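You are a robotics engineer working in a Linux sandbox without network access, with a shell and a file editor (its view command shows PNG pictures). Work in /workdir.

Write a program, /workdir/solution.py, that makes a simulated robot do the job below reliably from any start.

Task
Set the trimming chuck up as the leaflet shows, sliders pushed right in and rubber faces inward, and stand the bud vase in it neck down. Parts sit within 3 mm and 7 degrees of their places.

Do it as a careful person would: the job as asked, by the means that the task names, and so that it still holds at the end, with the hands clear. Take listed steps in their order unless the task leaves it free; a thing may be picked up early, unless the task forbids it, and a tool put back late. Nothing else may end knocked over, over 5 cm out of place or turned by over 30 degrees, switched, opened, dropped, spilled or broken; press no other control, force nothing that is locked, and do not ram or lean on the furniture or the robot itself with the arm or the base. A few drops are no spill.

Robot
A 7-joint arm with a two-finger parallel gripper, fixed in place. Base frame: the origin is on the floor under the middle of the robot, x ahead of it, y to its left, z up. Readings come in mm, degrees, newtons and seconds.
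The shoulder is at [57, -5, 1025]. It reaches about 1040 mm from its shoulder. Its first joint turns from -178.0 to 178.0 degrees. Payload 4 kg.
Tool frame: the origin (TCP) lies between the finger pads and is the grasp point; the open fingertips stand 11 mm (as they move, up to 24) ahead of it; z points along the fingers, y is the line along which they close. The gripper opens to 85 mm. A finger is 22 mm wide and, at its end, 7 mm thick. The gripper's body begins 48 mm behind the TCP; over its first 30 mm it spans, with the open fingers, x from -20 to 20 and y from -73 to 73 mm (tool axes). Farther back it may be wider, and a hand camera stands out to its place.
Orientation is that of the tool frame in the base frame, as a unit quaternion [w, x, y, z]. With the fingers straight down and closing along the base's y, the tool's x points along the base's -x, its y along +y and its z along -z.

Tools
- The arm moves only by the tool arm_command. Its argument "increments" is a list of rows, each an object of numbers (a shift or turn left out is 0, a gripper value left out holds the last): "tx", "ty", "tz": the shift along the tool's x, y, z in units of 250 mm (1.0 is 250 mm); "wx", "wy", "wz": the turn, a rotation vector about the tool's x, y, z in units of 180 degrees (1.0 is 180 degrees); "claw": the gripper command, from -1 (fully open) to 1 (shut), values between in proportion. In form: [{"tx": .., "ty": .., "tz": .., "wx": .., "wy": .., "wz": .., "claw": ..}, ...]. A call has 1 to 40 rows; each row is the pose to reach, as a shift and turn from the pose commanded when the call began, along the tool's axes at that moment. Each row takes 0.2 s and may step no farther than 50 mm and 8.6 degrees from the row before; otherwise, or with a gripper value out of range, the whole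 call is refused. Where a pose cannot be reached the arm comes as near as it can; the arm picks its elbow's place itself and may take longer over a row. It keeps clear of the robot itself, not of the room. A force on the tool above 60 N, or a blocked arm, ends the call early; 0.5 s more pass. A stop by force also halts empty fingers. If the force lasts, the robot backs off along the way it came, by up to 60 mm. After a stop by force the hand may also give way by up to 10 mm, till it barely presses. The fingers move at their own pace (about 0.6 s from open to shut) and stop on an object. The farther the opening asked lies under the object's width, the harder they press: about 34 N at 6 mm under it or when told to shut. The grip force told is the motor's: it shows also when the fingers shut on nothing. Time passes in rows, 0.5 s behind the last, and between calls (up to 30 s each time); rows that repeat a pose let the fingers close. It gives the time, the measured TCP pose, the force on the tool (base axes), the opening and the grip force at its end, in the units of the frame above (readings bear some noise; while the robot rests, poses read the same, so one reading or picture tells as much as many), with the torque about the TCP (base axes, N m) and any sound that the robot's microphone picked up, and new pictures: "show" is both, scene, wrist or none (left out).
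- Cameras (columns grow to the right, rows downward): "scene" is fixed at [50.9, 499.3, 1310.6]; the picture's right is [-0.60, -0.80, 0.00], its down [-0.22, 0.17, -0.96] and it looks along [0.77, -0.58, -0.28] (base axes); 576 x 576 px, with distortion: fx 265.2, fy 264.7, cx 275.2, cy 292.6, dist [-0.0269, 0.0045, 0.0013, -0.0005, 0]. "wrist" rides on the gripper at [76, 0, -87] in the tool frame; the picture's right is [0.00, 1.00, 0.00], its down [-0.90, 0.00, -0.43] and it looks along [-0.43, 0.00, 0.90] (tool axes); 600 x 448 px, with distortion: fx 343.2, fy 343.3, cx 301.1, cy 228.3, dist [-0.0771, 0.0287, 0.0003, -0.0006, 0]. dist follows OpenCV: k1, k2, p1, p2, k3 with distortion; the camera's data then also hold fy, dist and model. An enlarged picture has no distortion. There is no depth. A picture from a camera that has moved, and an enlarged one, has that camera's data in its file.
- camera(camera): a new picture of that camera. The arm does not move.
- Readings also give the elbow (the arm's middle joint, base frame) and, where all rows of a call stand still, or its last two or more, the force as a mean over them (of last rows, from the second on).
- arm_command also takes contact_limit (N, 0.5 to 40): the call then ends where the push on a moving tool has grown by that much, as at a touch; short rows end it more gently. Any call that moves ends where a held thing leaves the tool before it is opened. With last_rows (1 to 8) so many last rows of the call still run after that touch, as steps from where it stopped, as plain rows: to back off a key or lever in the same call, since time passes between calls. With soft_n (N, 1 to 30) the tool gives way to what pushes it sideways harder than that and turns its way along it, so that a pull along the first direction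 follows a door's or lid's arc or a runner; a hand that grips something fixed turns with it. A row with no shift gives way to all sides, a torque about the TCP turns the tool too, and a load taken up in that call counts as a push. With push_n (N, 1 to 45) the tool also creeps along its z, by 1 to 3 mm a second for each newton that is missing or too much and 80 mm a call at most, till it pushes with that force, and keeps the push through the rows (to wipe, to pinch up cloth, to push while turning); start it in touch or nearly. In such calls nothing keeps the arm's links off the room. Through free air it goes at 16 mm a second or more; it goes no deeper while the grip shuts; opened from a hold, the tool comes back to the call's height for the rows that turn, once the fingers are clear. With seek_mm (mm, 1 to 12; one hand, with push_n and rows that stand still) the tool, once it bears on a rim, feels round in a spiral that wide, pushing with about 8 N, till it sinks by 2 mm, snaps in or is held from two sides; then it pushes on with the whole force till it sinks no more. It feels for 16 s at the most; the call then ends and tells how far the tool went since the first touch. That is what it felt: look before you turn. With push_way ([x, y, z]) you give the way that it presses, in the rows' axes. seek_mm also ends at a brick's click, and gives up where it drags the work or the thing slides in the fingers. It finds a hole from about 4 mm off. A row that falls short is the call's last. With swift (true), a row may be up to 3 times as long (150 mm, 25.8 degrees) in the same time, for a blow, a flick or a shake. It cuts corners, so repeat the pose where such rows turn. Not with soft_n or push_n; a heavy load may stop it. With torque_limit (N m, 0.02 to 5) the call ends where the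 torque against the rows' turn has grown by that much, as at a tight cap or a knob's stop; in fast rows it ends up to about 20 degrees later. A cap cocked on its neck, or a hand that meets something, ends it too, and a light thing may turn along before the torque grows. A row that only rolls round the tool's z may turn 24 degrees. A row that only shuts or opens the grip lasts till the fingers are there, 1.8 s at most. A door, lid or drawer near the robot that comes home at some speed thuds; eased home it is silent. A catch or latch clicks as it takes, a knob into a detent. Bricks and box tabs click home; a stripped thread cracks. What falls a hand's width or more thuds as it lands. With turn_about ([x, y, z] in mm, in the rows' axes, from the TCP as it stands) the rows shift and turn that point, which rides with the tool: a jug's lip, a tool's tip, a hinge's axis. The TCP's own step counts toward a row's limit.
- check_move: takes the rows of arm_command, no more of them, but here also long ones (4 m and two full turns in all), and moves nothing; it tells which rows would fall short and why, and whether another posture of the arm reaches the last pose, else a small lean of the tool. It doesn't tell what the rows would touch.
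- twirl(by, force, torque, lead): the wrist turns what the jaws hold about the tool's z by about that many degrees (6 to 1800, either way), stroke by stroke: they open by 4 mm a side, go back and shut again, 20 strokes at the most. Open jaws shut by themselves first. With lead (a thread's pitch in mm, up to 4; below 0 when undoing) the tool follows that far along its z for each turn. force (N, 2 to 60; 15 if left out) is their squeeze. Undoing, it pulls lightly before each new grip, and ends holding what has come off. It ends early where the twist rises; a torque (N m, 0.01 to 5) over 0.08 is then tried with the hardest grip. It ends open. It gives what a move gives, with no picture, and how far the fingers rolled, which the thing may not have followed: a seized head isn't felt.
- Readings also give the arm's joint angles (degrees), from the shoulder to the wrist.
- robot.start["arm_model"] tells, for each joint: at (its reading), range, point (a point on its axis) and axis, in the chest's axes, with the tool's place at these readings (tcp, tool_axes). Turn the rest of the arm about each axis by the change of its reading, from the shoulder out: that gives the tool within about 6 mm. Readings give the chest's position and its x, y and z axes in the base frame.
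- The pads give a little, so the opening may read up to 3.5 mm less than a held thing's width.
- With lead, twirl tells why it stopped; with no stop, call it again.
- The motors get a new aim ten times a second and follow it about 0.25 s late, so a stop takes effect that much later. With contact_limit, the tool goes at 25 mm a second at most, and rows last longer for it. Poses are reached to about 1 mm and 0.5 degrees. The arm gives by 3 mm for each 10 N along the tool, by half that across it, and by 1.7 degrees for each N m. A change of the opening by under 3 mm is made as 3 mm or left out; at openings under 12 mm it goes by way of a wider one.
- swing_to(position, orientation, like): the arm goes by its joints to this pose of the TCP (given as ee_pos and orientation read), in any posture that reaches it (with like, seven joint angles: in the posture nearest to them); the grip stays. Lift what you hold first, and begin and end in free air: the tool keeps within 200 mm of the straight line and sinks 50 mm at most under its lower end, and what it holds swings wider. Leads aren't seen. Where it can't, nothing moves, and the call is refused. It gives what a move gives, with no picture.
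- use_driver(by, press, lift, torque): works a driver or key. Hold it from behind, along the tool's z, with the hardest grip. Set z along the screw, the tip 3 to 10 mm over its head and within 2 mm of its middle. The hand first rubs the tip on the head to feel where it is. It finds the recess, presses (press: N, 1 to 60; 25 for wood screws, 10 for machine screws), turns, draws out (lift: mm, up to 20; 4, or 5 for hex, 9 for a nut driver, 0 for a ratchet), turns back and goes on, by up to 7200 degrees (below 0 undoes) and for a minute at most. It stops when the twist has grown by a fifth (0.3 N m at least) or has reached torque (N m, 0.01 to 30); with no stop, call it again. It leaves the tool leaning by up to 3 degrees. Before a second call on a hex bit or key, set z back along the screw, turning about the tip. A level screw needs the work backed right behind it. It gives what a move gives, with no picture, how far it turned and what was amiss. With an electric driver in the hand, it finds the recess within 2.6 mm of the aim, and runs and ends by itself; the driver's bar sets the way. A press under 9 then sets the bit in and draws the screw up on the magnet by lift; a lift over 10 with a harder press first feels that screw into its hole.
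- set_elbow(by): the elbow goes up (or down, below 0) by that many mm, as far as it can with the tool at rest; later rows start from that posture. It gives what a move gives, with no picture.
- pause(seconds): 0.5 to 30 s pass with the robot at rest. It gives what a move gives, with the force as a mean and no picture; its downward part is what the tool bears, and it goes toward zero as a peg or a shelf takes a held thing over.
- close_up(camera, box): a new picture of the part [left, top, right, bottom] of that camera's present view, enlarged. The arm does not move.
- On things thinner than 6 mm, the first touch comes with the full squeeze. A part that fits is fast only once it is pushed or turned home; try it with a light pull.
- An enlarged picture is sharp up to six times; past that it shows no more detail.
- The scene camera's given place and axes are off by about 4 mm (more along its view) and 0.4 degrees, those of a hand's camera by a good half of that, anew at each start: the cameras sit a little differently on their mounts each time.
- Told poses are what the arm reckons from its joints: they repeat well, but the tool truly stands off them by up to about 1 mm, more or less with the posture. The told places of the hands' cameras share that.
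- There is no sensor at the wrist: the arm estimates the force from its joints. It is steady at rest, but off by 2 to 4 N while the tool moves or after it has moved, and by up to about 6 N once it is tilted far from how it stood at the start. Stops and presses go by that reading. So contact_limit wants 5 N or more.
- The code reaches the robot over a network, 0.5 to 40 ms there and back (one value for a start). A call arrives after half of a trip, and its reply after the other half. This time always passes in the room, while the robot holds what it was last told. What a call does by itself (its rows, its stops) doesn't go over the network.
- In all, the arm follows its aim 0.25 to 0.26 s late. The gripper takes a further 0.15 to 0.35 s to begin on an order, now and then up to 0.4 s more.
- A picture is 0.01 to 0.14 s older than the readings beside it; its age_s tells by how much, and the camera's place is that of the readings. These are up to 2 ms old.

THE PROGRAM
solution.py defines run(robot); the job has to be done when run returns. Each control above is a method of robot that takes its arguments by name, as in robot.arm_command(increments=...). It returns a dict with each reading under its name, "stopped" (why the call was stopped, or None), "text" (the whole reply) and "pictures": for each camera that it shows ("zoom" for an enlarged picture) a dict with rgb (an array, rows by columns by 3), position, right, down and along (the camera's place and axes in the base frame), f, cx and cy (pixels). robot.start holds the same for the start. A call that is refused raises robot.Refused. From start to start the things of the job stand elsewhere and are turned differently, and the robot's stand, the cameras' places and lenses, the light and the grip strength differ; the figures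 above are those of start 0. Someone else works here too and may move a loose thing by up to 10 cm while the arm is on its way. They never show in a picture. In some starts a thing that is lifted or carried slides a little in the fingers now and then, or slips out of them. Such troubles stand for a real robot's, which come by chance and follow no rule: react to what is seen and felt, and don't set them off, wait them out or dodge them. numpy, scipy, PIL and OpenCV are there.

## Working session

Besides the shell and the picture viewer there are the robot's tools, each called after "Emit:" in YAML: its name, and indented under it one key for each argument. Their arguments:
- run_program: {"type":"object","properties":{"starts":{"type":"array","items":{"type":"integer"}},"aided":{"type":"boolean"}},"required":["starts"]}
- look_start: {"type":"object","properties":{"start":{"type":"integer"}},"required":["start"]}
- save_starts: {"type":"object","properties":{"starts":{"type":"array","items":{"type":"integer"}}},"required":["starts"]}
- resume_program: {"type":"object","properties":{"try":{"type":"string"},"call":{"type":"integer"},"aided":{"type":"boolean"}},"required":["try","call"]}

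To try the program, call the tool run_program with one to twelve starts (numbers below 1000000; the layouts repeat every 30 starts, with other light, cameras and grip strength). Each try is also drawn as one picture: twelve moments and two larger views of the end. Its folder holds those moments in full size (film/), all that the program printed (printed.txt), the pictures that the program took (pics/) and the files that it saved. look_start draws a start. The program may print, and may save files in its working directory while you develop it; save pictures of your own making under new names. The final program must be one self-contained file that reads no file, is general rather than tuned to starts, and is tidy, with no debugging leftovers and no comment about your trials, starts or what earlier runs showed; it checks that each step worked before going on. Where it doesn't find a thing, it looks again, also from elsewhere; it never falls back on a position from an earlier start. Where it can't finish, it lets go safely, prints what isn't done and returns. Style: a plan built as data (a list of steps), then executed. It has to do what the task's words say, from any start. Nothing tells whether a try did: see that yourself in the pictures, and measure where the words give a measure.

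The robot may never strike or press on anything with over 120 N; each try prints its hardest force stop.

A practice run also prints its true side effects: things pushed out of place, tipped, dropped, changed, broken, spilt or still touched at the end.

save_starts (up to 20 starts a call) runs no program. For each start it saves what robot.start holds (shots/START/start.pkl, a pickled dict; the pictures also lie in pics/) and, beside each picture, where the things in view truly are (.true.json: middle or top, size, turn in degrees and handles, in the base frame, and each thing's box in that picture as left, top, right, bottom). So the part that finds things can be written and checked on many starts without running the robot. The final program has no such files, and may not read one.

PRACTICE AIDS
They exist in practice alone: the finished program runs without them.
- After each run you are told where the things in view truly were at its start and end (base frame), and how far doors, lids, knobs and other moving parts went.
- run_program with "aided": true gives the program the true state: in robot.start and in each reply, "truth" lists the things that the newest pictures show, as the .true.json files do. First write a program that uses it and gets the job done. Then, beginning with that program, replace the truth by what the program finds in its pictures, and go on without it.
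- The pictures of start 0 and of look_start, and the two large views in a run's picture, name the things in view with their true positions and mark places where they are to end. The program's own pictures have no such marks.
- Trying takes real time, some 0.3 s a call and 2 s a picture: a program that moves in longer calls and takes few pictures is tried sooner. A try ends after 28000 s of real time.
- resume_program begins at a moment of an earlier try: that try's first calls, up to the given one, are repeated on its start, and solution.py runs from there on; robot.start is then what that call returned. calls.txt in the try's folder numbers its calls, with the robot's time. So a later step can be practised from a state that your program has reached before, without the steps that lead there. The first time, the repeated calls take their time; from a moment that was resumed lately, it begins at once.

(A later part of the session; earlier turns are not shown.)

View /workdir/pics/m0.png

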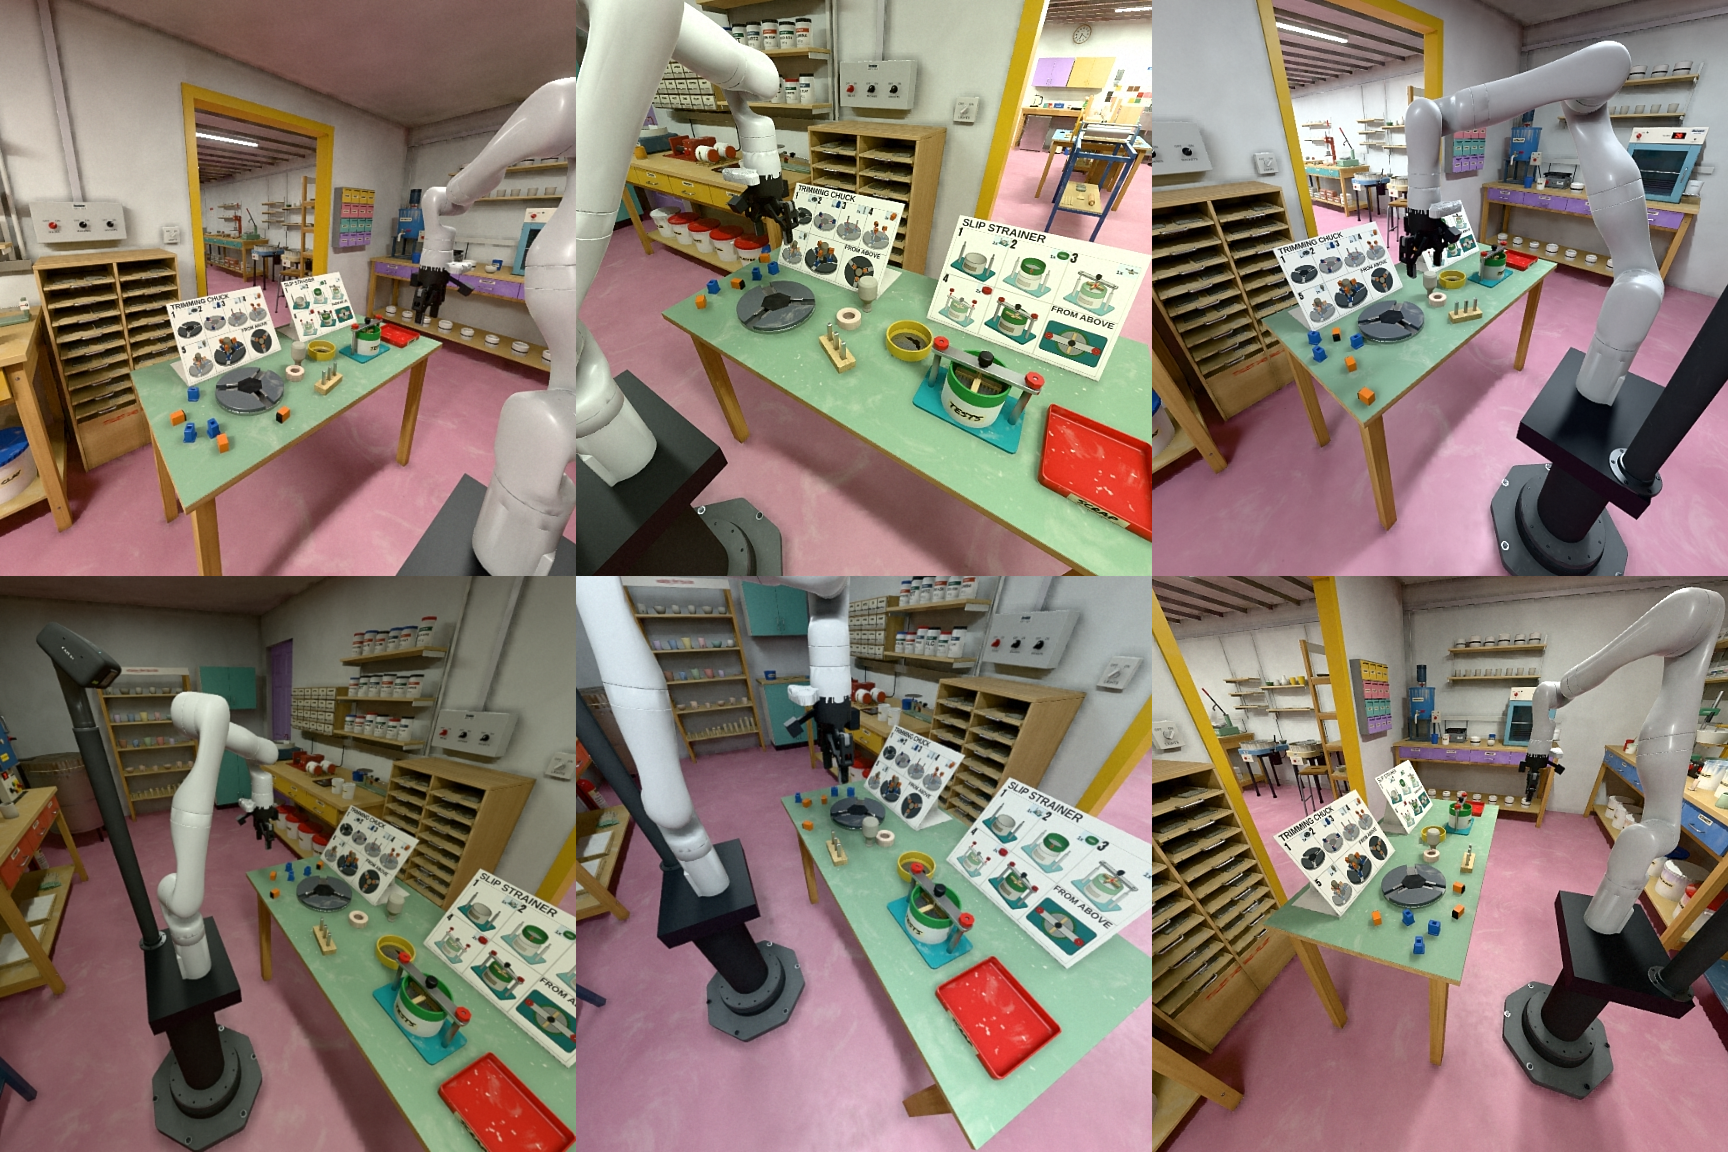

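```bash
cd /workdir; grep -E '==|plate|vase|leaflet|block|collar' truth.txt | sed -n '50,200p' | cut -c1-190; grep 'square rod' truth.txt | awk '{print $NF, $(NF-1)}' | sort | uniq -c
```

```text
    chuck plate [675.0, 58.0, 753.0] [230.0, 230.0, 27.0] -86.0 0 [740.0, 767.0]
    rod block [550.0, -179.0, 752.0] [115.0, 46.0, 24.0] -93.0 0 [740.0, 764.0]
    upturned bud vase [774.0, -193.0, 793.0] [56.0, 56.0, 106.0] -132.0 0 [740.0, 846.0]
== 12 [416.6, 194.0, 1016.8] [-0.001, -0.001, 1.0, 0.0] [-0.6, 19.5, -39.5, 93.3, 12.9, 71.9, 138.8] [0.1, 0.0, 1024.8] [  50.5 -648.9 1470.7] [ 0.359   0.9023 -0.2386]
    chuck plate [638.0, 55.0, 753.0] [230.0, 230.0, 27.0] -93.0 0 [740.0, 767.0]
    upturned bud vase [760.0, -199.0, 793.0] [56.0, 56.0, 106.0] 48.0 0 [740.0, 846.0]
== 13 [457.6, 42.2, 1075.8] [0.001, -0.002, 1.0, 0.0] [-42.7, 39.8, -92.9, 85.5, 40.1, 95.3, 133.6] [-0.1, 0.1, 1025.1] [ 220.3  649.3 1470.1] [ 0.2632 -0.5726 -0.7764]
    bisque collar [645.0, -40.0, 755.0] [68.0, 68.0, 30.0] -90.0 0 [740.0, 770.0]
    chuck plate [637.0, 162.0, 753.0] [230.0, 230.0, 27.0] -88.0 0 [740.0, 767.0]
    rod block [474.0, -75.0, 752.0] [115.0, 46.0, 24.0] -122.0 0 [740.0, 764.0]
    upturned bud vase [728.0, -46.0, 793.0] [56.0, 56.0, 106.0] -119.0 0 [740.0, 846.0]
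== 14 [413.2, 103.0, 1088.8] [0.0, -0.001, 1.0, 0.0] [-30.5, 15.3, -60.2, 88.9, 13.3, 83.5, 149.7] [0.1, 0.0, 1024.7] [  50.4 -499.3 1470. ] [ 0.3564  0.5618 -0.7466]
    chuck plate [598.0, 101.0, 753.0] [230.0, 230.0, 27.0] -91.0 0 [740.0, 767.0]
    rod block [481.0, -104.0, 752.0] [115.0, 46.0, 24.0] -97.0 0 [740.0, 764.0]
    upturned bud vase [726.0, -123.0, 793.0] [56.0, 56.0, 106.0] 9.0 0 [740.0, 846.0]
== 15 [421.4, 299.5, 1032.7] [0.0, 0.0, 1.0, 0.0] [36.2, 23.0, -5.0, 80.1, 2.0, 77.0, 138.8] [-0.1, -0.0, 1024.8] [  50.5 -649.1 1310.3] [ 0.3714  0.7322 -0.5709]
    chuck plate [665.0, 157.0, 753.0] [230.0, 230.0, 27.0] -4.0 0 [740.0, 767.0]
    upturned bud vase [660.0, -44.0, 799.0] [56.0, 56.0, 106.0] -93.0 0 [746.0, 852.0]
== 16 [496.0, 88.6, 983.3] [0.001, 0.0, 1.0, 0.0] [-24.3, 32.7, -57.3, 90.1, 28.4, 72.9, 142.7] [-0.1, 0.2, 1025.0] [  50.8  649.5 1310.2] [ 0.659  -0.422  -0.6226]
    bisque collar [745.0, 10.0, 755.0] [68.0, 68.0, 30.0] -90.0 0 [740.0, 770.0]
    chuck plate [720.0, 205.0, 753.0] [230.0, 230.0, 27.0] -90.0 0 [740.0, 767.0]
    rod block [556.0, 66.0, 752.0] [115.0, 46.0, 24.0] -80.0 0 [740.0, 764.0]
    upturned bud vase [779.0, -52.0, 793.0] [56.0, 56.0, 106.0] -142.0 0 [740.0, 846.0]
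== 17 [449.8, 97.2, 1071.7] [0.001, -0.001, 1.0, 0.0] [-30.4, 24.5, -66.5, 85.9, 22.4, 84.2, 143.7] [-0.0, -0.1, 1025.0] [ 220.6 -649.  1310.5] [ 0.4734  0.772  -0.4242]
    bisque collar [595.0, -90.0, 755.0] [68.0, 68.0, 30.0] -90.0 0 [740.0, 770.0]
    chuck plate [586.0, 103.0, 753.0] [230.0, 230.0, 27.0] -90.0 0 [740.0, 767.0]
    leaflet [818.0, 153.0, 873.0] [420.0, 193.0, 265.0] -90.0 0 [740.0, 1005.0]
    rod block [454.0, -143.0, 752.0] [115.0, 46.0, 24.0] -65.0 0 [740.0, 764.0]
    upturned bud vase [697.0, -135.0, 793.0] [56.0, 56.0, 106.0] -62.0 0 [740.0, 846.0]
== 18 [314.9, 333.9, 1000.5] [-0.001, -0.001, 1.0, -0.001] [52.2, 17.8, -0.3, 93.8, 0.1, 68.6, 127.6] [-0.1, -0.1, 1024.8] [ 220.5 -499.3 1470.1] [ 0.4279  0.5712 -0.7004]
    chuck plate [623.0, 161.0, 753.0] [230.0, 230.0, 27.0] -85.0 0 [740.0, 767.0]
    rod block [438.0, 57.0, 752.0] [115.0, 46.0, 24.0] -83.0 0 [740.0, 764.0]
    upturned bud vase [725.0, -65.0, 793.0] [56.0, 56.0, 106.0] 136.0 0 [740.0, 846.0]
== 19 [475.1, 263.6, 1013.2] [0.0, -0.001, 1.0, 0.0] [22.6, 27.5, -15.6, 77.7, 7.3, 75.8, 141.7] [0.0, 0.1, 1024.9] [  52.3  647.8 1309.1] [ 0.616  -0.5988 -0.5119]
    chuck plate [558.0, 3.0, 753.0] [230.0, 230.0, 27.0] -88.0 0 [740.0, 767.0]
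    upturned bud vase [565.0, -212.0, 793.0] [56.0, 56.0, 106.0] -118.0 0 [740.0, 846.0]
== 20 [539.6, 65.2, 1002.7] [0.0, 0.0, 1.0, 0.0] [-23.1, 35.7, -54.4, 79.8, 28.9, 79.0, 148.5] [0.0, 0.0, 1024.8] [ 400.4  649.2 1310.1] [ 0.2477 -0.644  -0.7238]
    bisque collar [637.0, -106.0, 755.0] [68.0, 68.0, 30.0] -79.0 0 [740.0, 770.0]
    chuck plate [502.0, 103.0, 753.0] [230.0, 230.0, 27.0] 92.0 0 [740.0, 767.0]
    leaflet [828.0, 105.0, 873.0] [420.0, 193.0, 265.0] -90.0 0 [740.0, 1005.0]
    rod block [464.0, -113.0, 752.0] [115.0, 46.0, 24.0] -55.0 0 [740.0, 764.0]
    upturned bud vase [653.0, -159.0, 793.0] [56.0, 56.0, 106.0] 105.0 0 [740.0, 846.0]
== 21 [408.9, -236.7, 996.8] [0.0, -0.001, 1.0, 0.0] [-17.6, 18.4, 22.6, 94.7, -7.5, 68.3, -138.0] [-0.1, 0.0, 1024.8] [ 220.5  649.1 1310.3] [ 0.4413 -0.695  -0.5676]
    chuck plate [638.0, 192.0, 753.0] [230.0, 230.0, 27.0] -88.0 0 [740.0, 767.0]
    upturned bud vase [732.0, -65.0, 793.0] [56.0, 56.0, 106.0] -166.0 0 [740.0, 846.0]
== 22 [263.1, 377.2, 1093.0] [0.0, -0.001, 1.0, 0.0] [63.8, 15.8, 3.2, 79.2, -0.9, 85.1, 119.4] [0.0, -0.0, 1024.8] [ 399.9 -498.8 1310.5] [-0.0983  0.8946 -0.436 ]
    chuck plate [596.0, 154.0, 753.0] [230.0, 230.0, 27.0] -87.0 0 [740.0, 767.0]
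    upturned bud vase [559.0, -96.0, 793.0] [56.0, 56.0, 106.0] 115.0 0 [740.0, 846.0]
== 23 [459.3, -24.4, 1026.6] [0.0, 0.0, 1.0, 0.0] [124.6, -49.9, 77.7, 95.7, 48.8, 95.7, 133.0] [-0.1, 0.0, 1024.9] [  50.9 -649.3 1310.6] [ 0.7381  0.5928 -0.3223]
    bisque collar [695.0, -190.0, 755.0] [68.0, 68.0, 30.0] -90.0 0 [740.0, 770.0]
    chuck plate [670.0, 5.0, 753.0] [230.0, 230.0, 27.0] -90.0 0 [740.0, 767.0]
    rod block [524.0, -214.0, 752.0] [115.0, 46.0, 24.0] -86.0 0 [740.0, 764.0]
    upturned bud vase [767.0, -177.0, 793.0] [56.0, 56.0, 106.0] -113.0 0 [740.0, 846.0]
== 24 [470.3, -272.4, 1054.7] [0.0, 0.0, 1.0, -0.001] [-15.3, 26.7, 30.8, 72.9, -13.4, 83.8, -135.2] [-0.0, -0.1, 1024.9] [ 220.4  649.  1310.3] [ 0.2885 -0.7949 -0.5338]
    chuck plate [620.0, 66.0, 753.0] [230.0, 230.0, 27.0] -99.0 0 [740.0, 767.0]
    rod block [562.0, -141.0, 752.0] [115.0, 46.0, 24.0] -86.0 0 [740.0, 764.0]
    upturned bud vase [714.0, -148.0, 793.0] [56.0, 56.0, 106.0] 103.0 0 [740.0, 846.0]
== 25 [447.3, 106.9, 1092.8] [0.0, 0.0, 1.0, 0.0] [-26.7, 21.9, -62.0, 82.5, 19.3, 86.9, 145.5] [-0.1, -0.1, 1024.8] [ 400.2  649.3 1470. ] [ 0.1361 -0.5645 -0.8142]
    bisque collar [595.0, -90.0, 755.0] [68.0, 68.0, 30.0] -90.0 0 [740.0, 770.0]
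    chuck plate [547.0, 106.0, 753.0] [230.0, 230.0, 27.0] -91.0 0 [740.0, 767.0]
    rod block [479.0, -87.0, 752.0] [115.0, 46.0, 24.0] -59.0 0 [740.0, 764.0]
    upturned bud vase [633.0, -166.0, 793.0] [56.0, 56.0, 106.0] -95.0 0 [740.0, 846.0]
== 26 [483.0, -248.9, 989.8] [0.001, -0.001, 1.0, 0.0] [-13.6, 28.4, 27.3, 82.0, -13.2, 72.8, -137.9] [0.0, -0.1, 1024.9] [  50.6  499.6 1469.9] [ 0.4527 -0.2993 -0.8399]
    chuck plate [664.0, 154.0, 753.0] [230.0, 230.0, 27.0] -92.0 0 [740.0, 767.0]
    upturned bud vase [779.0, -48.0, 793.0] [56.0, 56.0, 106.0] 33.0 0 [740.0, 846.0]
== 27 [457.6, -44.6, 1020.5] [0.0, 0.0, 1.0, 0.0] [47.6, 34.8, 88.9, 96.6, -35.0, 83.9, -134.8] [-0.1, -0.1, 1024.7] [  50.7  499.4 1470.2] [ 0.5922 -0.453  -0.6664]
    bisque collar [705.0, -115.0, 755.0] [68.0, 68.0, 30.0] -65.0 0 [740.0, 770.0]
    chuck plate [732.0, 107.0, 753.0] [230.0, 230.0, 27.0] -91.0 0 [740.0, 767.0]
    rod block [535.0, -40.0, 752.0] [115.0, 46.0, 24.0] -84.0 0 [740.0, 764.0]
    upturned bud vase [755.0, -88.0, 793.0] [56.0, 56.0, 106.0] 24.0 0 [740.0, 846.0]
== 28 [345.9, 274.9, 1014.7] [0.0, 0.001, 1.0, 0.0] [37.7, 14.3, -7.6, 96.1, 1.9, 69.7, 134.2] [-0.1, 0.1, 1024.7] [  50.6 -499.2 1310.3] [ 0.5485  0.616  -0.5654]
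    chuck plate [670.0, 155.0, 753.0] [230.0, 230.0, 27.0] -90.0 0 [740.0, 767.0]
    upturned bud vase [778.0, -39.0, 793.0] [56.0, 56.0, 106.0] 27.0 0 [740.0, 846.0]
== 29 [344.6, 352.9, 1029.9] [0.0, 0.0, 1.0, 0.001] [49.1, 20.8, -2.6, 83.8, 0.9, 75.4, 128.2] [-0.0, 0.0, 1025.0] [  50.2 -499.2 1470.1] [ 0.2097  0.6621 -0.7195]
    chuck plate [513.0, 239.0, 753.0] [230.0, 230.0, 27.0] -42.0 0 [740.0, 767.0]
    upturned bud vase [711.0, 149.0, 793.0] [56.0, 56.0, 106.0] -90.0 0 [740.0, 846.0]
     90 816.0] [746.0,
```

Emit:
look_start:
  start: 7

```text
clock: 0.0
ee_pos: [249.3, 355.6, 1004.0]
orientation: [0.0, 0.0, 1.0, 0.0]
ft_force: [0.0, 0.0, 0.0]
moment: [0.0, 0.0, 0.0]
finger_gap: 85.2
grasp_force: 0.0
joint angles: [61.8, 15.3, 0.1, 96.5, 0.0, 68.2, 118.2]
elbow: [117.0, 95.3, 1431.1]
chest position: [-0.0, -0.1, 1024.8]
chest axes: [[1.0, 0.0004, 0.0], [-0.0004, 1.0, 0.0], [0.0, 0.0, 1.0]]
pictures: runs/003_start7/pics/000_scene.png, runs/003_start7/pics/000_wrist.png
```

View /workdir/runs/003_start7/pics/000_scene.png

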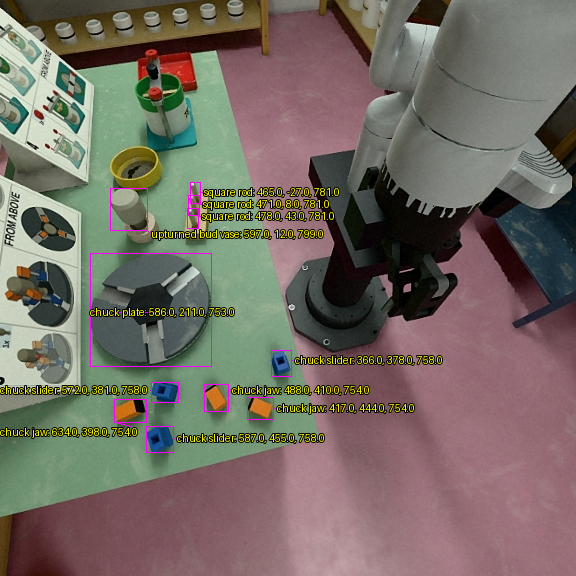

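```bash
cd /workdir; mkdir -p dev; cat > dev/base.py <<'EOF'
import time, pickle
import numpy as np, cv2
from scipy.spatial.transform import Rotation as Rot

def quat_R(q):
    return Rot.from_quat([q[1], q[2], q[3], q[0]]).as_matrix()
def R_quat(R):
    x, y, z, w = Rot.from_matrix(R).as_quat()
    return [float(w), float(x), float(y), float(z)]
def Rz(d): return Rot.from_euler('z', d, degrees=True).as_matrix()
def Ry(d): return Rot.from_euler('y', d, degrees=True).as_matrix()
def Rx(d): return Rot.from_euler('x', d, degrees=True).as_matrix()
def down(yaw=0, pitch=0):
    """tool x points along heading yaw (camera side); pitch leans tool z toward tool x."""
    return Rz(yaw) @ np.diag([1., -1, -1]) @ Ry(pitch)

class Arm:
    def __init__(s, robot):
        s.r = robot; s.last = robot.start
        s.p = np.array(s.last['ee_pos'], float); s.R = quat_R(s.last['orientation'])
        s.claw = -1
        s.n = 0
    def sync(s):
        s.p = np.array(s.last['ee_pos'], float); s.R = quat_R(s.last['orientation'])
    def rows(s, poses, claw=None):
        out = []
        for p, R in poses:
            t = s.R.T @ (p - s.p) / 250
            w = Rot.from_matrix(s.R.T @ R).as_rotvec() / np.pi
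            row = dict(tx=t[0], ty=t[1], tz=t[2], wx=w[0], wy=w[1], wz=w[2])
            if claw is not None: row['claw'] = claw
            out.append({k: float(v) for k, v in row.items()})
        return out
    def move(s, p, R=None, step=40, astep=8, claw=None, hold=0, **kw):
        p = np.array(p, float); R = s.R if R is None else R
        rv = Rot.from_matrix(s.R.T @ R).as_rotvec()
        n = int(max(1, np.ceil(np.linalg.norm(p - s.p) / step), np.ceil(np.degrees(np.linalg.norm(rv)) / astep)))
        poses = [(s.p + (p - s.p) * k / n, s.R @ Rot.from_rotvec(rv * k / n).as_matrix()) for k in range(1, n + 1)] + [(p, R)] * hold
        while poses:
            part, poses = poses[:40], poses[40:]
            s.last = s.r.arm_command(increments=s.rows(part, claw), **kw)
            if s.last['stopped']:
                print('stopped', s.last['stopped']); s.sync(); break
            s.p, s.R = part[-1]
        return s.last
    def grip(s, gap):
        s.last = s.r.arm_command(increments=[{'claw': float(np.clip(1 - gap / 42.5, -1, 1))}])
        return s.last
    def show(s, tag=''):
        l = s.last
        print(tag, 'cmd', s.p.round(1), 'pos', l['ee_pos'], l['orientation'], 'F', l['ft_force'], 'M', l['moment'], 'gap', l['finger_gap'], l['grasp_force'], 'q', l['joint angles'], 't', l['clock'], l['stopped'])
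    def shot(s, name, cam='wrist', box=None):
        if box is None:
            r = s.r.camera(camera=cam); p = r['pictures'][cam]
        else:
            r = s.r.close_up(camera=cam, box=box); p = r['pictures']['zoom']
        pickle.dump(dict(pic=p, truth=r.get('truth'), last={k: v for k, v in s.last.items() if k != 'pictures'}), open(name + '.pkl', 'wb'))
        cv2.imwrite(name + '.png', p['rgb'][:, :, ::-1])
        return r
def things(r, name):
    t = r['truth']
    if isinstance(t, dict): t = t['things']
    return [o for o in t if o['name'] == name]
EOF
cat dev/base.py > solution.py; cat >> solution.py <<'EOF'

def run(robot):
    a = Arm(robot)
    print(robot.start['truth'])
    pl = np.array(things(robot.start, 'chuck plate')[0]['centre'])
    a.move([520, 55, 1050], down(180, 0)); a.show()
    a.move([520, 55, 1020], down(180, -35), hold=1); a.show()
    r = a.shot('leaf')
    print(r['text'])
    for i, b in enumerate([[100, 0, 300, 150], [300, 0, 500, 150], [100, 150, 300, 300], [300, 150, 500, 300]]):
        r = a.shot(f'leaf{i}', box=b)
    print(r['text'], {k: (v if k != 'rgb' else v.shape) for k, v in r['pictures']['zoom'].items()})
    a.move([pl[0]-60, pl[1], 950], down(180, 0), hold=1); a.show()
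    a.shot('plate0')
    a.move([pl[0]+20, pl[1], 900], down(180, 25), hold=1); a.show()
    a.shot('plate1')
EOF
```

```text
(no output)
```

Emit:
run_program:
  starts: [1]
  aided: true

```text
start 1: the program ran to its end; ended at 6 s after 11 calls; force stops 0; side effects: none; picture: runs/004_start1/film.png
truly, at the start (base frame, mm): chuck plate middle [534.0, 78.0, 753.0], turned -87.0 degrees; chuck slider middle [489.0, 317.0, 758.0], turned -157.0 degrees; square rod middle [493.0, -149.0, 781.0], turned -118.0 degrees; chuck jaw middle [421.0, 285.0, 754.0], turned -131.0 degrees; chuck slider middle [620.0, 257.0, 758.0], turned -144.0 degrees; square rod middle [476.0, -181.0, 781.0], turned -118.0 degrees; chuck jaw middle [547.0, 267.0, 754.0], turned 105.0 degrees; chuck slider middle [680.0, 236.0, 758.0], turned 175.0 degrees; square rod middle [459.0, -212.0, 781.0], turned -118.0 degrees; chuck jaw middle [720.0, 322.0, 754.0], turned -56.0 degrees; upturned bud vase middle [675.0, -153.0, 793.0], turned 56.0 degrees; bisque collar middle [595.0, -140.0, 755.0], turned -90.0 degrees; rod block middle [476.0, -181.0, 752.0], turned -118.0 degrees; leaflet middle [825.0, 55.0, 873.0], turned -90.0 degrees; torn screen middle [600.0, -320.0, 760.0], turned -90.0 degrees
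truly, at the end (base frame, mm): chuck plate middle [534.0, 78.0, 753.0], turned -87.0 degrees; chuck slider middle [489.0, 317.0, 758.0], turned -157.0 degrees; square rod middle [493.0, -149.0, 781.0], turned -118.0 degrees; chuck jaw middle [421.0, 285.0, 754.0], turned -131.0 degrees; chuck slider middle [620.0, 257.0, 758.0], turned -144.0 degrees; square rod middle [476.0, -181.0, 781.0], turned -118.0 degrees; chuck jaw middle [547.0, 267.0, 754.0], turned 105.0 degrees; chuck slider middle [680.0, 236.0, 758.0], turned 175.0 degrees; square rod middle [459.0, -212.0, 781.0], turned -118.0 degrees; chuck jaw middle [720.0, 322.0, 754.0], turned -56.0 degrees; upturned bud vase middle [675.0, -153.0, 793.0], turned 56.0 degrees; bisque collar middle [595.0, -140.0, 755.0], turned -90.0 degrees; leaflet middle [825.0, 55.0, 873.0], turned -90.0 degrees; rod block middle [476.0, -181.0, 752.0], turned -118.0 degrees; torn screen middle [600.0, -320.0, 760.0], turned -90.0 degrees
0.0, 776.0]}, {'name': 'square rod', 'centre': [476.0, -181.0, 781.0], 'size': [10.0, 10.0, 70.0], 'yaw': -118.0, 'tilt': 0, 'foot_top_z': [746.0, 816.0]}, {'name': 'chuck jaw', 'centre': [547.0, 267.0, 754.0], 'size': [38.0, 22.0, 28.0], 'yaw': 105.0, 'tilt': 0, 'foot_top_z': [740.0, 768.0]}, {'name': 'chuck slider', 'centre': [680.0, 236.0, 758.0], 'size': [32.0, 30.0, 36.0], 'yaw': 175.0, 'tilt': 0, 'foot_top_z': [740.0, 776.0]}, {'name': 'square rod', 'centre': [459.0, -212.0, 781.0], 'size': [10.0, 10.0, 70.0], 'yaw': -118.0, 'tilt': 0, 'foot_top_z': [746.0, 816.0]}, {'name': 'chuck jaw', 'centre': [720.0, 322.0, 754.0], 'size': [38.0, 22.0, 28.0], 'yaw': -56.0, 'tilt': 0, 'foot_top_z': [740.0, 768.0]}, {'name': 'upturned bud vase', 'centre': [675.0, -153.0, 793.0], 'size': [56.0, 56.0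, 106.0], 'yaw': 56.0, 'tilt': 0, 'foot_top_z': [740.0, 846.0]}, {'name': 'bisque collar', 'centre': [595.0, -140.0, 755.0], 'size': [68.0, 68.0, 30.0], 'yaw': -90.0, 'tilt': 0, 'foot_top_z': [740.0, 770.0]}, {'name': 'rod block', 'centre': [476.0, -181.0, 752.0], 'size': [115.0, 46.0, 24.0], 'yaw': -118.0, 'tilt': 0, 'foot_top_z': [740.0, 764.0]}, {'name': 'leaflet', 'centre': [825.0, 55.0, 873.0], 'size': [420.0, 193.0, 265.0], 'yaw': -90.0, 'tilt': 0, 'foot_top_z': [740.0, 1005.0]}, {'name': 'torn screen', 'centre': [600.0, -320.0, 760.0], 'size': [115.0, 115.0, 40.0], 'yaw': -90.0, 'tilt': 0, 'foot_top_z': [740.0, 780.0]}]
 cmd [ 520.   55. 1050.] pos [520.3, 55.0, 1050.4] [0.001, 0.0, 1.0, -0.001] F [0.0, 2.8, 0.7] M [-0.47, -0.01, 0.01] gap 85.2 0.0 q [-26.2, 31.5, -57.1, 77.6, 26.3, 84.6, 150.8] t 0.9 None
 cmd [ 520.   55. 1020.] pos [519.9, 55.2, 1019.7] [0.299, -0.001, 0.954, 0.0] F [1.2, 1.7, -1.3] M [-0.34, 0.13, -0.03] gap 85.2 0.0 q [-50.1, 12.1, -69.8, 118.1, 43.9, 30.0, 130.9] t 2.6 None
taken
2.90 times; it has an f, cx and cy of its own {'position': array([ 408.6,   55.4, 1047.7]), 'right': array([-0.0022,  1.    , -0.0012]), 'down': array([0.4957, 0.0021, 0.8686]), 'along': array([ 0.8686,  0.0013, -0.4957]), 'f': 994.4, 'cx': 5.0, 'cy': 233.4, 'age_s': 0.018, 'rgb': (447, 600, 3)}
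 cmd [474.  78. 950.] pos [474.0, 78.0, 949.9] [0.001, 0.0, 1.0, -0.002] F [-0.7, 3.4, -2.4] M [-0.43, -0.02, -0.09] gap 85.2 0.0 q [-29.5, 35.2, -63.7, 98.1, 34.1, 68.5, 136.8] t 4.5 None
 cmd [554.  78. 900.] pos [554.0, 77.7, 899.7] [-0.215, 0.002, 0.977, 0.0] F [3.4, 0.9, 0.2] M [-0.07, 0.48, 0.06] gap 85.2 0.0 q [-11.8, 61.5, -52.8, 55.9, 32.8, 101.6, 149.3] t 6.0 None
```

```bash
cd /workdir; ls -R runs/004_start1; cat runs/004_start1/calls.txt; cd runs/004_start1; python3 -c "
import cv2,numpy as np
i=[cv2.imread(f'leaf{k}.png') for k in range(4)]
cv2.imwrite('../../pics/leafall.png',np.vstack([np.hstack(i[:2]),np.hstack(i[2:])]))
i=[cv2.imread(f'{k}.png') for k in ['leaf','plate0','plate1']]
cv2.imwrite('../../pics/v.png',np.hstack(i))
"
```

```text
runs/004_start1:
calls.txt
film
film.png
leaf.pkl
leaf.png
leaf0.pkl
leaf0.png
leaf1.pkl
leaf1.png
leaf2.pkl
leaf2.png
leaf3.pkl
leaf3.png
pics
plate0.pkl
plate0.png
plate1.pkl
plate1.png
printed.txt
solution.py

runs/004_start1/film:
00_0s.png
01_0s.png
02_0s.png
03_6s.png
04_6s.png
05_6s.png
06_6s.png
07_6s.png
08_6s.png
09_6s.png
10_6s.png
11_6s.png

runs/004_start1/pics:
000_scene.json
000_scene.png
000_wrist.json
000_wrist.png
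003_wrist.json
003_wrist.png
004_zoom.json
004_zoom.png
005_zoom.json
005_zoom.png
006_zoom.json
006_zoom.png
007_zoom.json
007_zoom.png
009_wrist.json
009_wrist.png
012_wrist.json
012_wrist.png
1 0.9 s arm_command
2 2.6 s arm_command
3 2.7 s camera
4 2.7 s close_up
5 2.7 s close_up
6 2.7 s close_up
7 2.8 s close_up
8 4.5 s arm_command
9 4.5 s camera
10 6.0 s arm_command
11 6.1 s camera
```

View /workdir/pics/v.png

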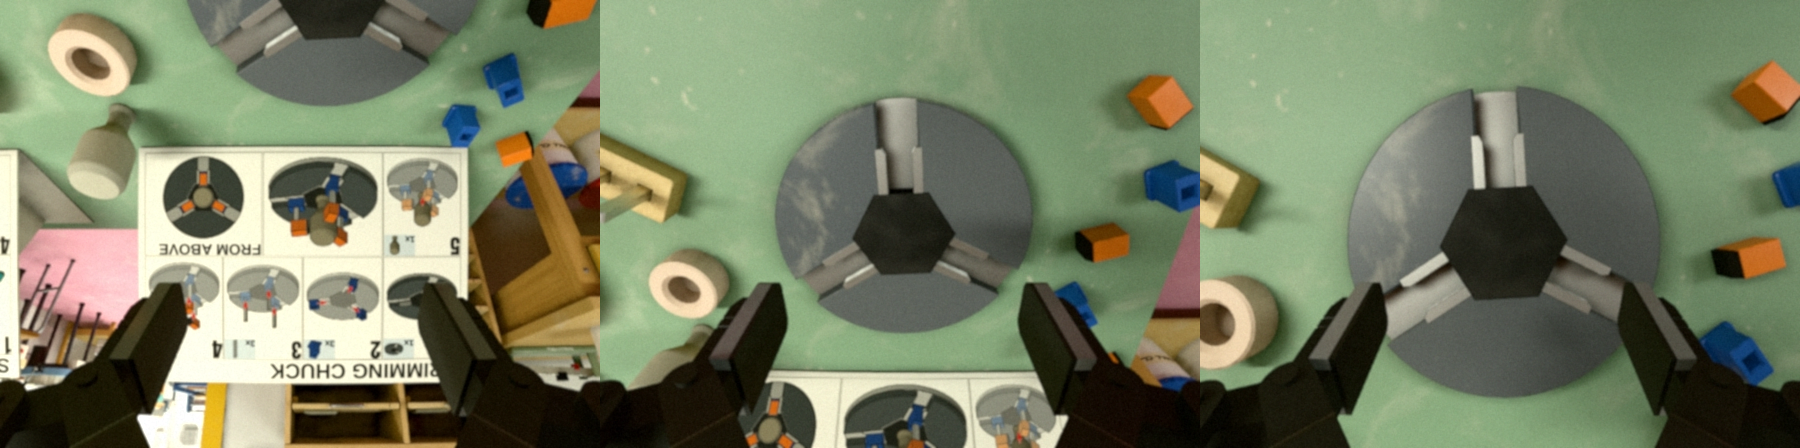

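View /workdir/pics/leafall.png

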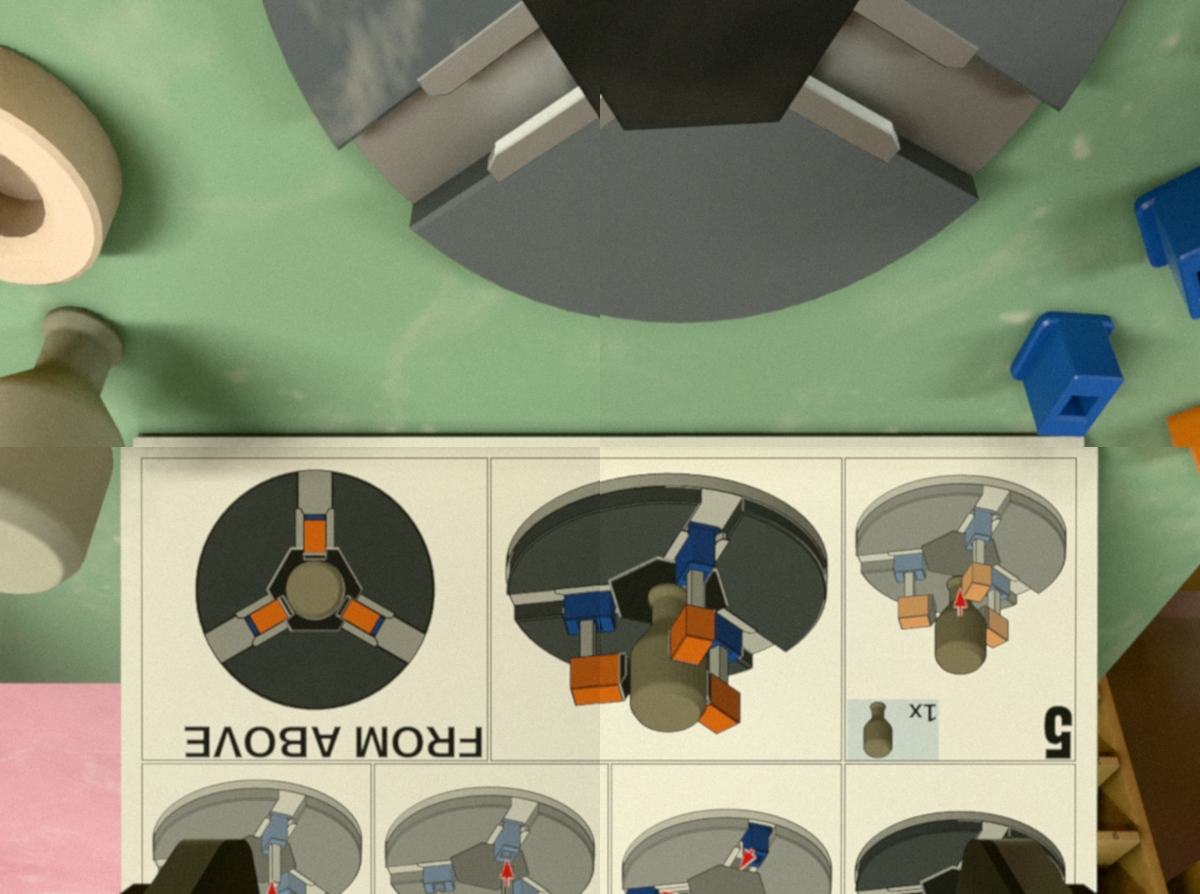

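```bash
cd /workdir; cat >> dev/base.py <<'EOF'
CAM = np.array([76, 0, -87.]); ALONG = np.array([-0.43, 0, 0.903])
def view(a, target, yaw, pitch, dist, up=18):
    R = down(yaw, pitch)
    d = R @ Ry(up) @ ALONG if False else R @ (Ry(-up) @ ALONG)
    return np.array(target) - d * dist - R @ CAM, R
def project(pic, P):
    d = np.atleast_2d(P) - pic['position']
    z = d @ pic['along']; x = d @ pic['right'] / z; y = d @ pic['down'] / z
    if 'dist' in pic:
        k1, k2, p1, p2, k3 = pic['dist']; r2 = x*x + y*y; g = 1 + r2*(k1 + r2*(k2 + r2*k3))
        x, y = x*g + 2*p1*x*y + p2*(r2 + 2*x*x), y*g + p1*(r2 + 2*y*y) + 2*p2*x*y
    return np.stack([pic['f']*x + pic['cx'], pic.get('fy', pic['f'])*y + pic['cy']], -1)
def zoom_at(a, name, P, half=60):
    r = a.shot(name)
    u, v = project(r['pictures']['wrist'], P)[0]
    u = np.clip(u, half*4/3, 600-half*4/3); v = np.clip(v, half, 448-half)
    return a.shot(name + 'z', box=[int(u-half*4/3), int(v-half), int(u+half*4/3), int(v+half)])
EOF
cat dev/base.py > solution.py; cat >> solution.py <<'EOF'

def run(robot):
    a = Arm(robot)
    pl = np.array(things(robot.start, 'chuck plate')[0]['centre'])
    a.move([520, 55, 1050], down(180, 0)); a.show()
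    a.move([560, 55, 1060], down(180, -55), hold=1); a.show()
    r = a.shot('leaf')
    pic = r['pictures']['wrist']
    for i, y in enumerate([-90, 5, 105, 200]):
        u, v = project(pic, [815, y, 920])[0]
        a.shot(f'leaf{i}', box=[int(u-80), int(v-60), int(u+80), int(v+60)])
    a.move([520, 55, 1000], down(180, 0)); a.show()
    T = robot.start
    for nm in ['chuck slider', 'chuck jaw']:
        for i, o in enumerate(things(T, nm)):
            p, R = view(a, o['centre'], 180, 0, 250, up=10)
            a.move(p, R, hold=1); a.show()
            zoom_at(a, nm[6:] + str(i), o['centre'], 45)
    a.move([520, 55, 1000], down(180, 0)); a.show()
    for nm in ['rod block', 'upturned bud vase']:
        o = things(T, nm)[0]
        p, R = view(a, o['centre'], 180, -10, 300, up=10)
        a.move(p, R, hold=1); a.show()
        zoom_at(a, nm[-4:], o['centre'], 80)
EOF
```

```text
(no output)
```

Emit:
run_program:
  starts: [1]
  aided: true

```text
start 1: the program ran to its end; ended at 25 s after 33 calls; force stops 0; side effects: none; picture: runs/005_start1/film.png
truly, at the start (base frame, mm): chuck plate middle [534.0, 78.0, 753.0], turned -87.0 degrees; chuck slider middle [489.0, 317.0, 758.0], turned -157.0 degrees; square rod middle [493.0, -149.0, 781.0], turned -118.0 degrees; chuck jaw middle [421.0, 285.0, 754.0], turned -131.0 degrees; chuck slider middle [620.0, 257.0, 758.0], turned -144.0 degrees; square rod middle [476.0, -181.0, 781.0], turned -118.0 degrees; chuck jaw middle [547.0, 267.0, 754.0], turned 105.0 degrees; chuck slider middle [680.0, 236.0, 758.0], turned 175.0 degrees; square rod middle [459.0, -212.0, 781.0], turned -118.0 degrees; chuck jaw middle [720.0, 322.0, 754.0], turned -56.0 degrees; upturned bud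 vase middle [675.0, -153.0, 793.0], turned 56.0 degrees; bisque collar middle [595.0, -140.0, 755.0], turned -90.0 degrees; rod block middle [476.0, -181.0, 752.0], turned -118.0 degrees; leaflet middle [825.0, 55.0, 873.0], turned -90.0 degrees; torn screen middle [600.0, -320.0, 760.0], turned -90.0 degrees
truly, at the end (base frame, mm): chuck plate middle [534.0, 78.0, 753.0], turned -87.0 degrees; chuck slider middle [489.0, 317.0, 758.0], turned -157.0 degrees; square rod middle [493.0, -149.0, 781.0], turned -118.0 degrees; chuck jaw middle [421.0, 285.0, 754.0], turned -131.0 degrees; chuck slider middle [620.0, 257.0, 758.0], turned -144.0 degrees; square rod middle [476.0, -181.0, 781.0], turned -118.0 degrees; chuck jaw middle [547.0, 267.0, 754.0], turned 105.0 degrees; chuck slider middle [680.0, 236.0, 758.0], turned 175.0 degrees; square rod middle [459.0, -212.0, 781.0], turned -118.0 degrees; chuck jaw middle [720.0, 322.0, 754.0], turned -56.0 degrees; upturned bud vase middle [675.0, -153.0, 793.0], turned 56.0 degrees; bisque collar middle [595.0, -140.0, 755.0], turned -90.0 degrees; rod block middle [476.0, -181.0, 752.0], turned -118.0 degrees; torn screen middle [600.0, -320.0, 760.0], turned -90.0 degrees; red thumb nut middle [510.0, -415.0, 876.0], turned -90.0 degrees; leaflet middle [825.0, 55.0, 873.0], turned -90.0 degrees
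 cmd [ 520.   55. 1050.] pos [520.3, 55.0, 1050.4] [0.001, 0.0, 1.0, -0.001] F [0.0, 2.8, 0.7] M [-0.47, -0.01, 0.01] gap 85.2 0.0 q [-26.2, 31.5, -57.1, 77.6, 26.3, 84.6, 150.8] t 0.9 None
 cmd [ 560.   55. 1060.] pos [559.9, 54.6, 1060.1] [0.461, 0.001, 0.887, -0.002] F [0.4, 3.1, -1.8] M [-0.31, -0.02, -0.22] gap 85.2 0.0 q [-37.1, 5.7, -52.6, 127.6, 110.3, 16.5, 63.7] t 4.1 None
 cmd [ 520.   55. 1000.] pos [519.6, 55.3, 1000.3] [0.0, 0.0, 1.0, 0.0] F [2.6, 2.4, -1.6] M [-0.35, 0.36, 0.01] gap 85.2 0.0 q [-28.4, 35.6, -60.7, 84.3, 31.2, 78.3, 146.0] t 7.3 None
 cmd [419.9 317.  874.7] pos [419.9, 316.8, 874.1] [0.0, 0.001, 1.0, 0.0] F [0.3, 1.4, -1.6] M [-0.24, -0.02, -0.05] gap 85.2 0.0 q [11.6, 43.9, -50.4, 93.2, 37.6, 61.2, 106.9] t 9.8 None
 cmd [550.9 257.  874.7] pos [550.5, 256.1, 874.7] [0.0, 0.001, 1.0, 0.0] F [1.2, 1.0, 0.2] M [-0.06, 0.2, 0.0] gap 85.2 0.0 q [3.3, 51.3, -48.9, 76.6, 39.0, 69.3, 124.9] t 11.5 None
 cmd [610.9 236.  874.7] pos [611.0, 235.5, 874.5] [0.0, 0.001, 1.0, 0.0] F [0.6, 1.9, -1.4] M [-0.35, 0.03, -0.05] gap 85.2 0.1 q [2.9, 56.1, -47.8, 64.5, 39.6, 74.8, 133.1] t 12.7 None
 cmd [351.9 285.  870.7] pos [351.8, 284.7, 869.6] [0.001, 0.001, 1.0, 0.0] F [1.5, 1.4, -2.7] M [-0.19, 0.19, -0.03] gap 85.2 0.1 q [9.4, 37.3, -52.5, 107.7, 36.8, 53.6, 100.6] t 14.8 None
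 cmd [477.9 267.  870.7] pos [478.6, 266.1, 870.4] [0.0, 0.001, 1.0, 0.0] F [0.2, 0.8, -3.1] M [-0.19, -0.07, -0.05] gap 85.2 0.0 q [3.7, 46.0, -50.4, 90.0, 38.6, 62.7, 116.1] t 16.4 None
 cmd [650.9 322.  870.7] pos [650.6, 321.8, 870.2] [0.0, 0.001, 1.0, -0.001] F [0.0, 1.0, -1.9] M [-0.19, 0.02, -0.05] gap 85.2 0.1 q [16.6, 65.5, -45.2, 39.5, 40.5, 85.0, 136.3] t 18.2 None
 cmd [ 520.   55. 1000.] pos [519.2, 54.9, 1000.5] [0.001, 0.001, 1.0, 0.0] F [1.3, 2.9, -0.6] M [-0.54, 0.26, -0.03] gap 85.2 0.0 q [-28.3, 35.2, -60.2, 84.5, 30.8, 78.0, 146.3] t 20.7 None
 cmd [ 352.1 -181.   890. ] pos [351.5, -181.4, 889.9] [0.087, 0.002, 0.996, 0.001] F [-0.2, 3.6, -2.0] M [-0.51, 0.05, -0.08] gap 85.2 0.1 q [-92.2, 39.4, -81.4, 124.9, 50.8, 49.1, 161.6] t 23.0 None
 cmd [ 551.1 -153.   931. ] pos [551.6, -153.1, 930.5] [0.086, 0.001, 0.996, 0.0] F [0.3, 3.2, -2.2] M [-0.46, 0.01, -0.12] gap 85.2 0.1 q [-57.5, 46.7, -69.7, 92.0, 48.9, 64.7, 158.9] t 25.0 None
```

```bash
cd /workdir; cat > dev/mont.py <<'EOF'
import sys,cv2,numpy as np
def mont(out,files,cols,rot=False,scale=1):
    ims=[cv2.imread(f) if isinstance(f,str) else f for f in files]
    if rot: ims=[np.ascontiguousarray(i[::-1,::-1]) for i in ims]
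    if scale!=1: ims=[cv2.resize(i,None,fx=scale,fy=scale,interpolation=cv2.INTER_AREA if scale<1 else cv2.INTER_CUBIC) for i in ims]
    h=max(i.shape[0] for i in ims); w=max(i.shape[1] for i in ims)
    rows=(len(ims)+cols-1)//cols
    M=np.zeros((rows*h,cols*w,3),np.uint8)
    for k,i in enumerate(ims):
        M[k//cols*h:k//cols*h+i.shape[0],k%cols*w:k%cols*w+i.shape[1]]=i
    cv2.imwrite(out,M)
if __name__=='__main__':
    a=sys.argv[1:]
    rot='-r' in a; a=[x for x in a if x!='-r']
    sc=1
    if a[0].startswith('-s'): sc=float(a[0][2:]); a=a[1:]
    mont('/workdir/pics/v.png' if not a[0].endswith('.png') else a.pop(0),a[1:],int(a[0]),rot,sc)
EOF
cd runs/005_start1; python3 ../../dev/mont.py -r ../../pics/a.png 2 leaf3.png leaf2.png leaf1.png leaf0.png;  python3 ../../dev/mont.py ../../pics/b.png 3 slider?z.png jaw?z.png lockz.png vasez.png vase.png
```

```text
(no output)
```

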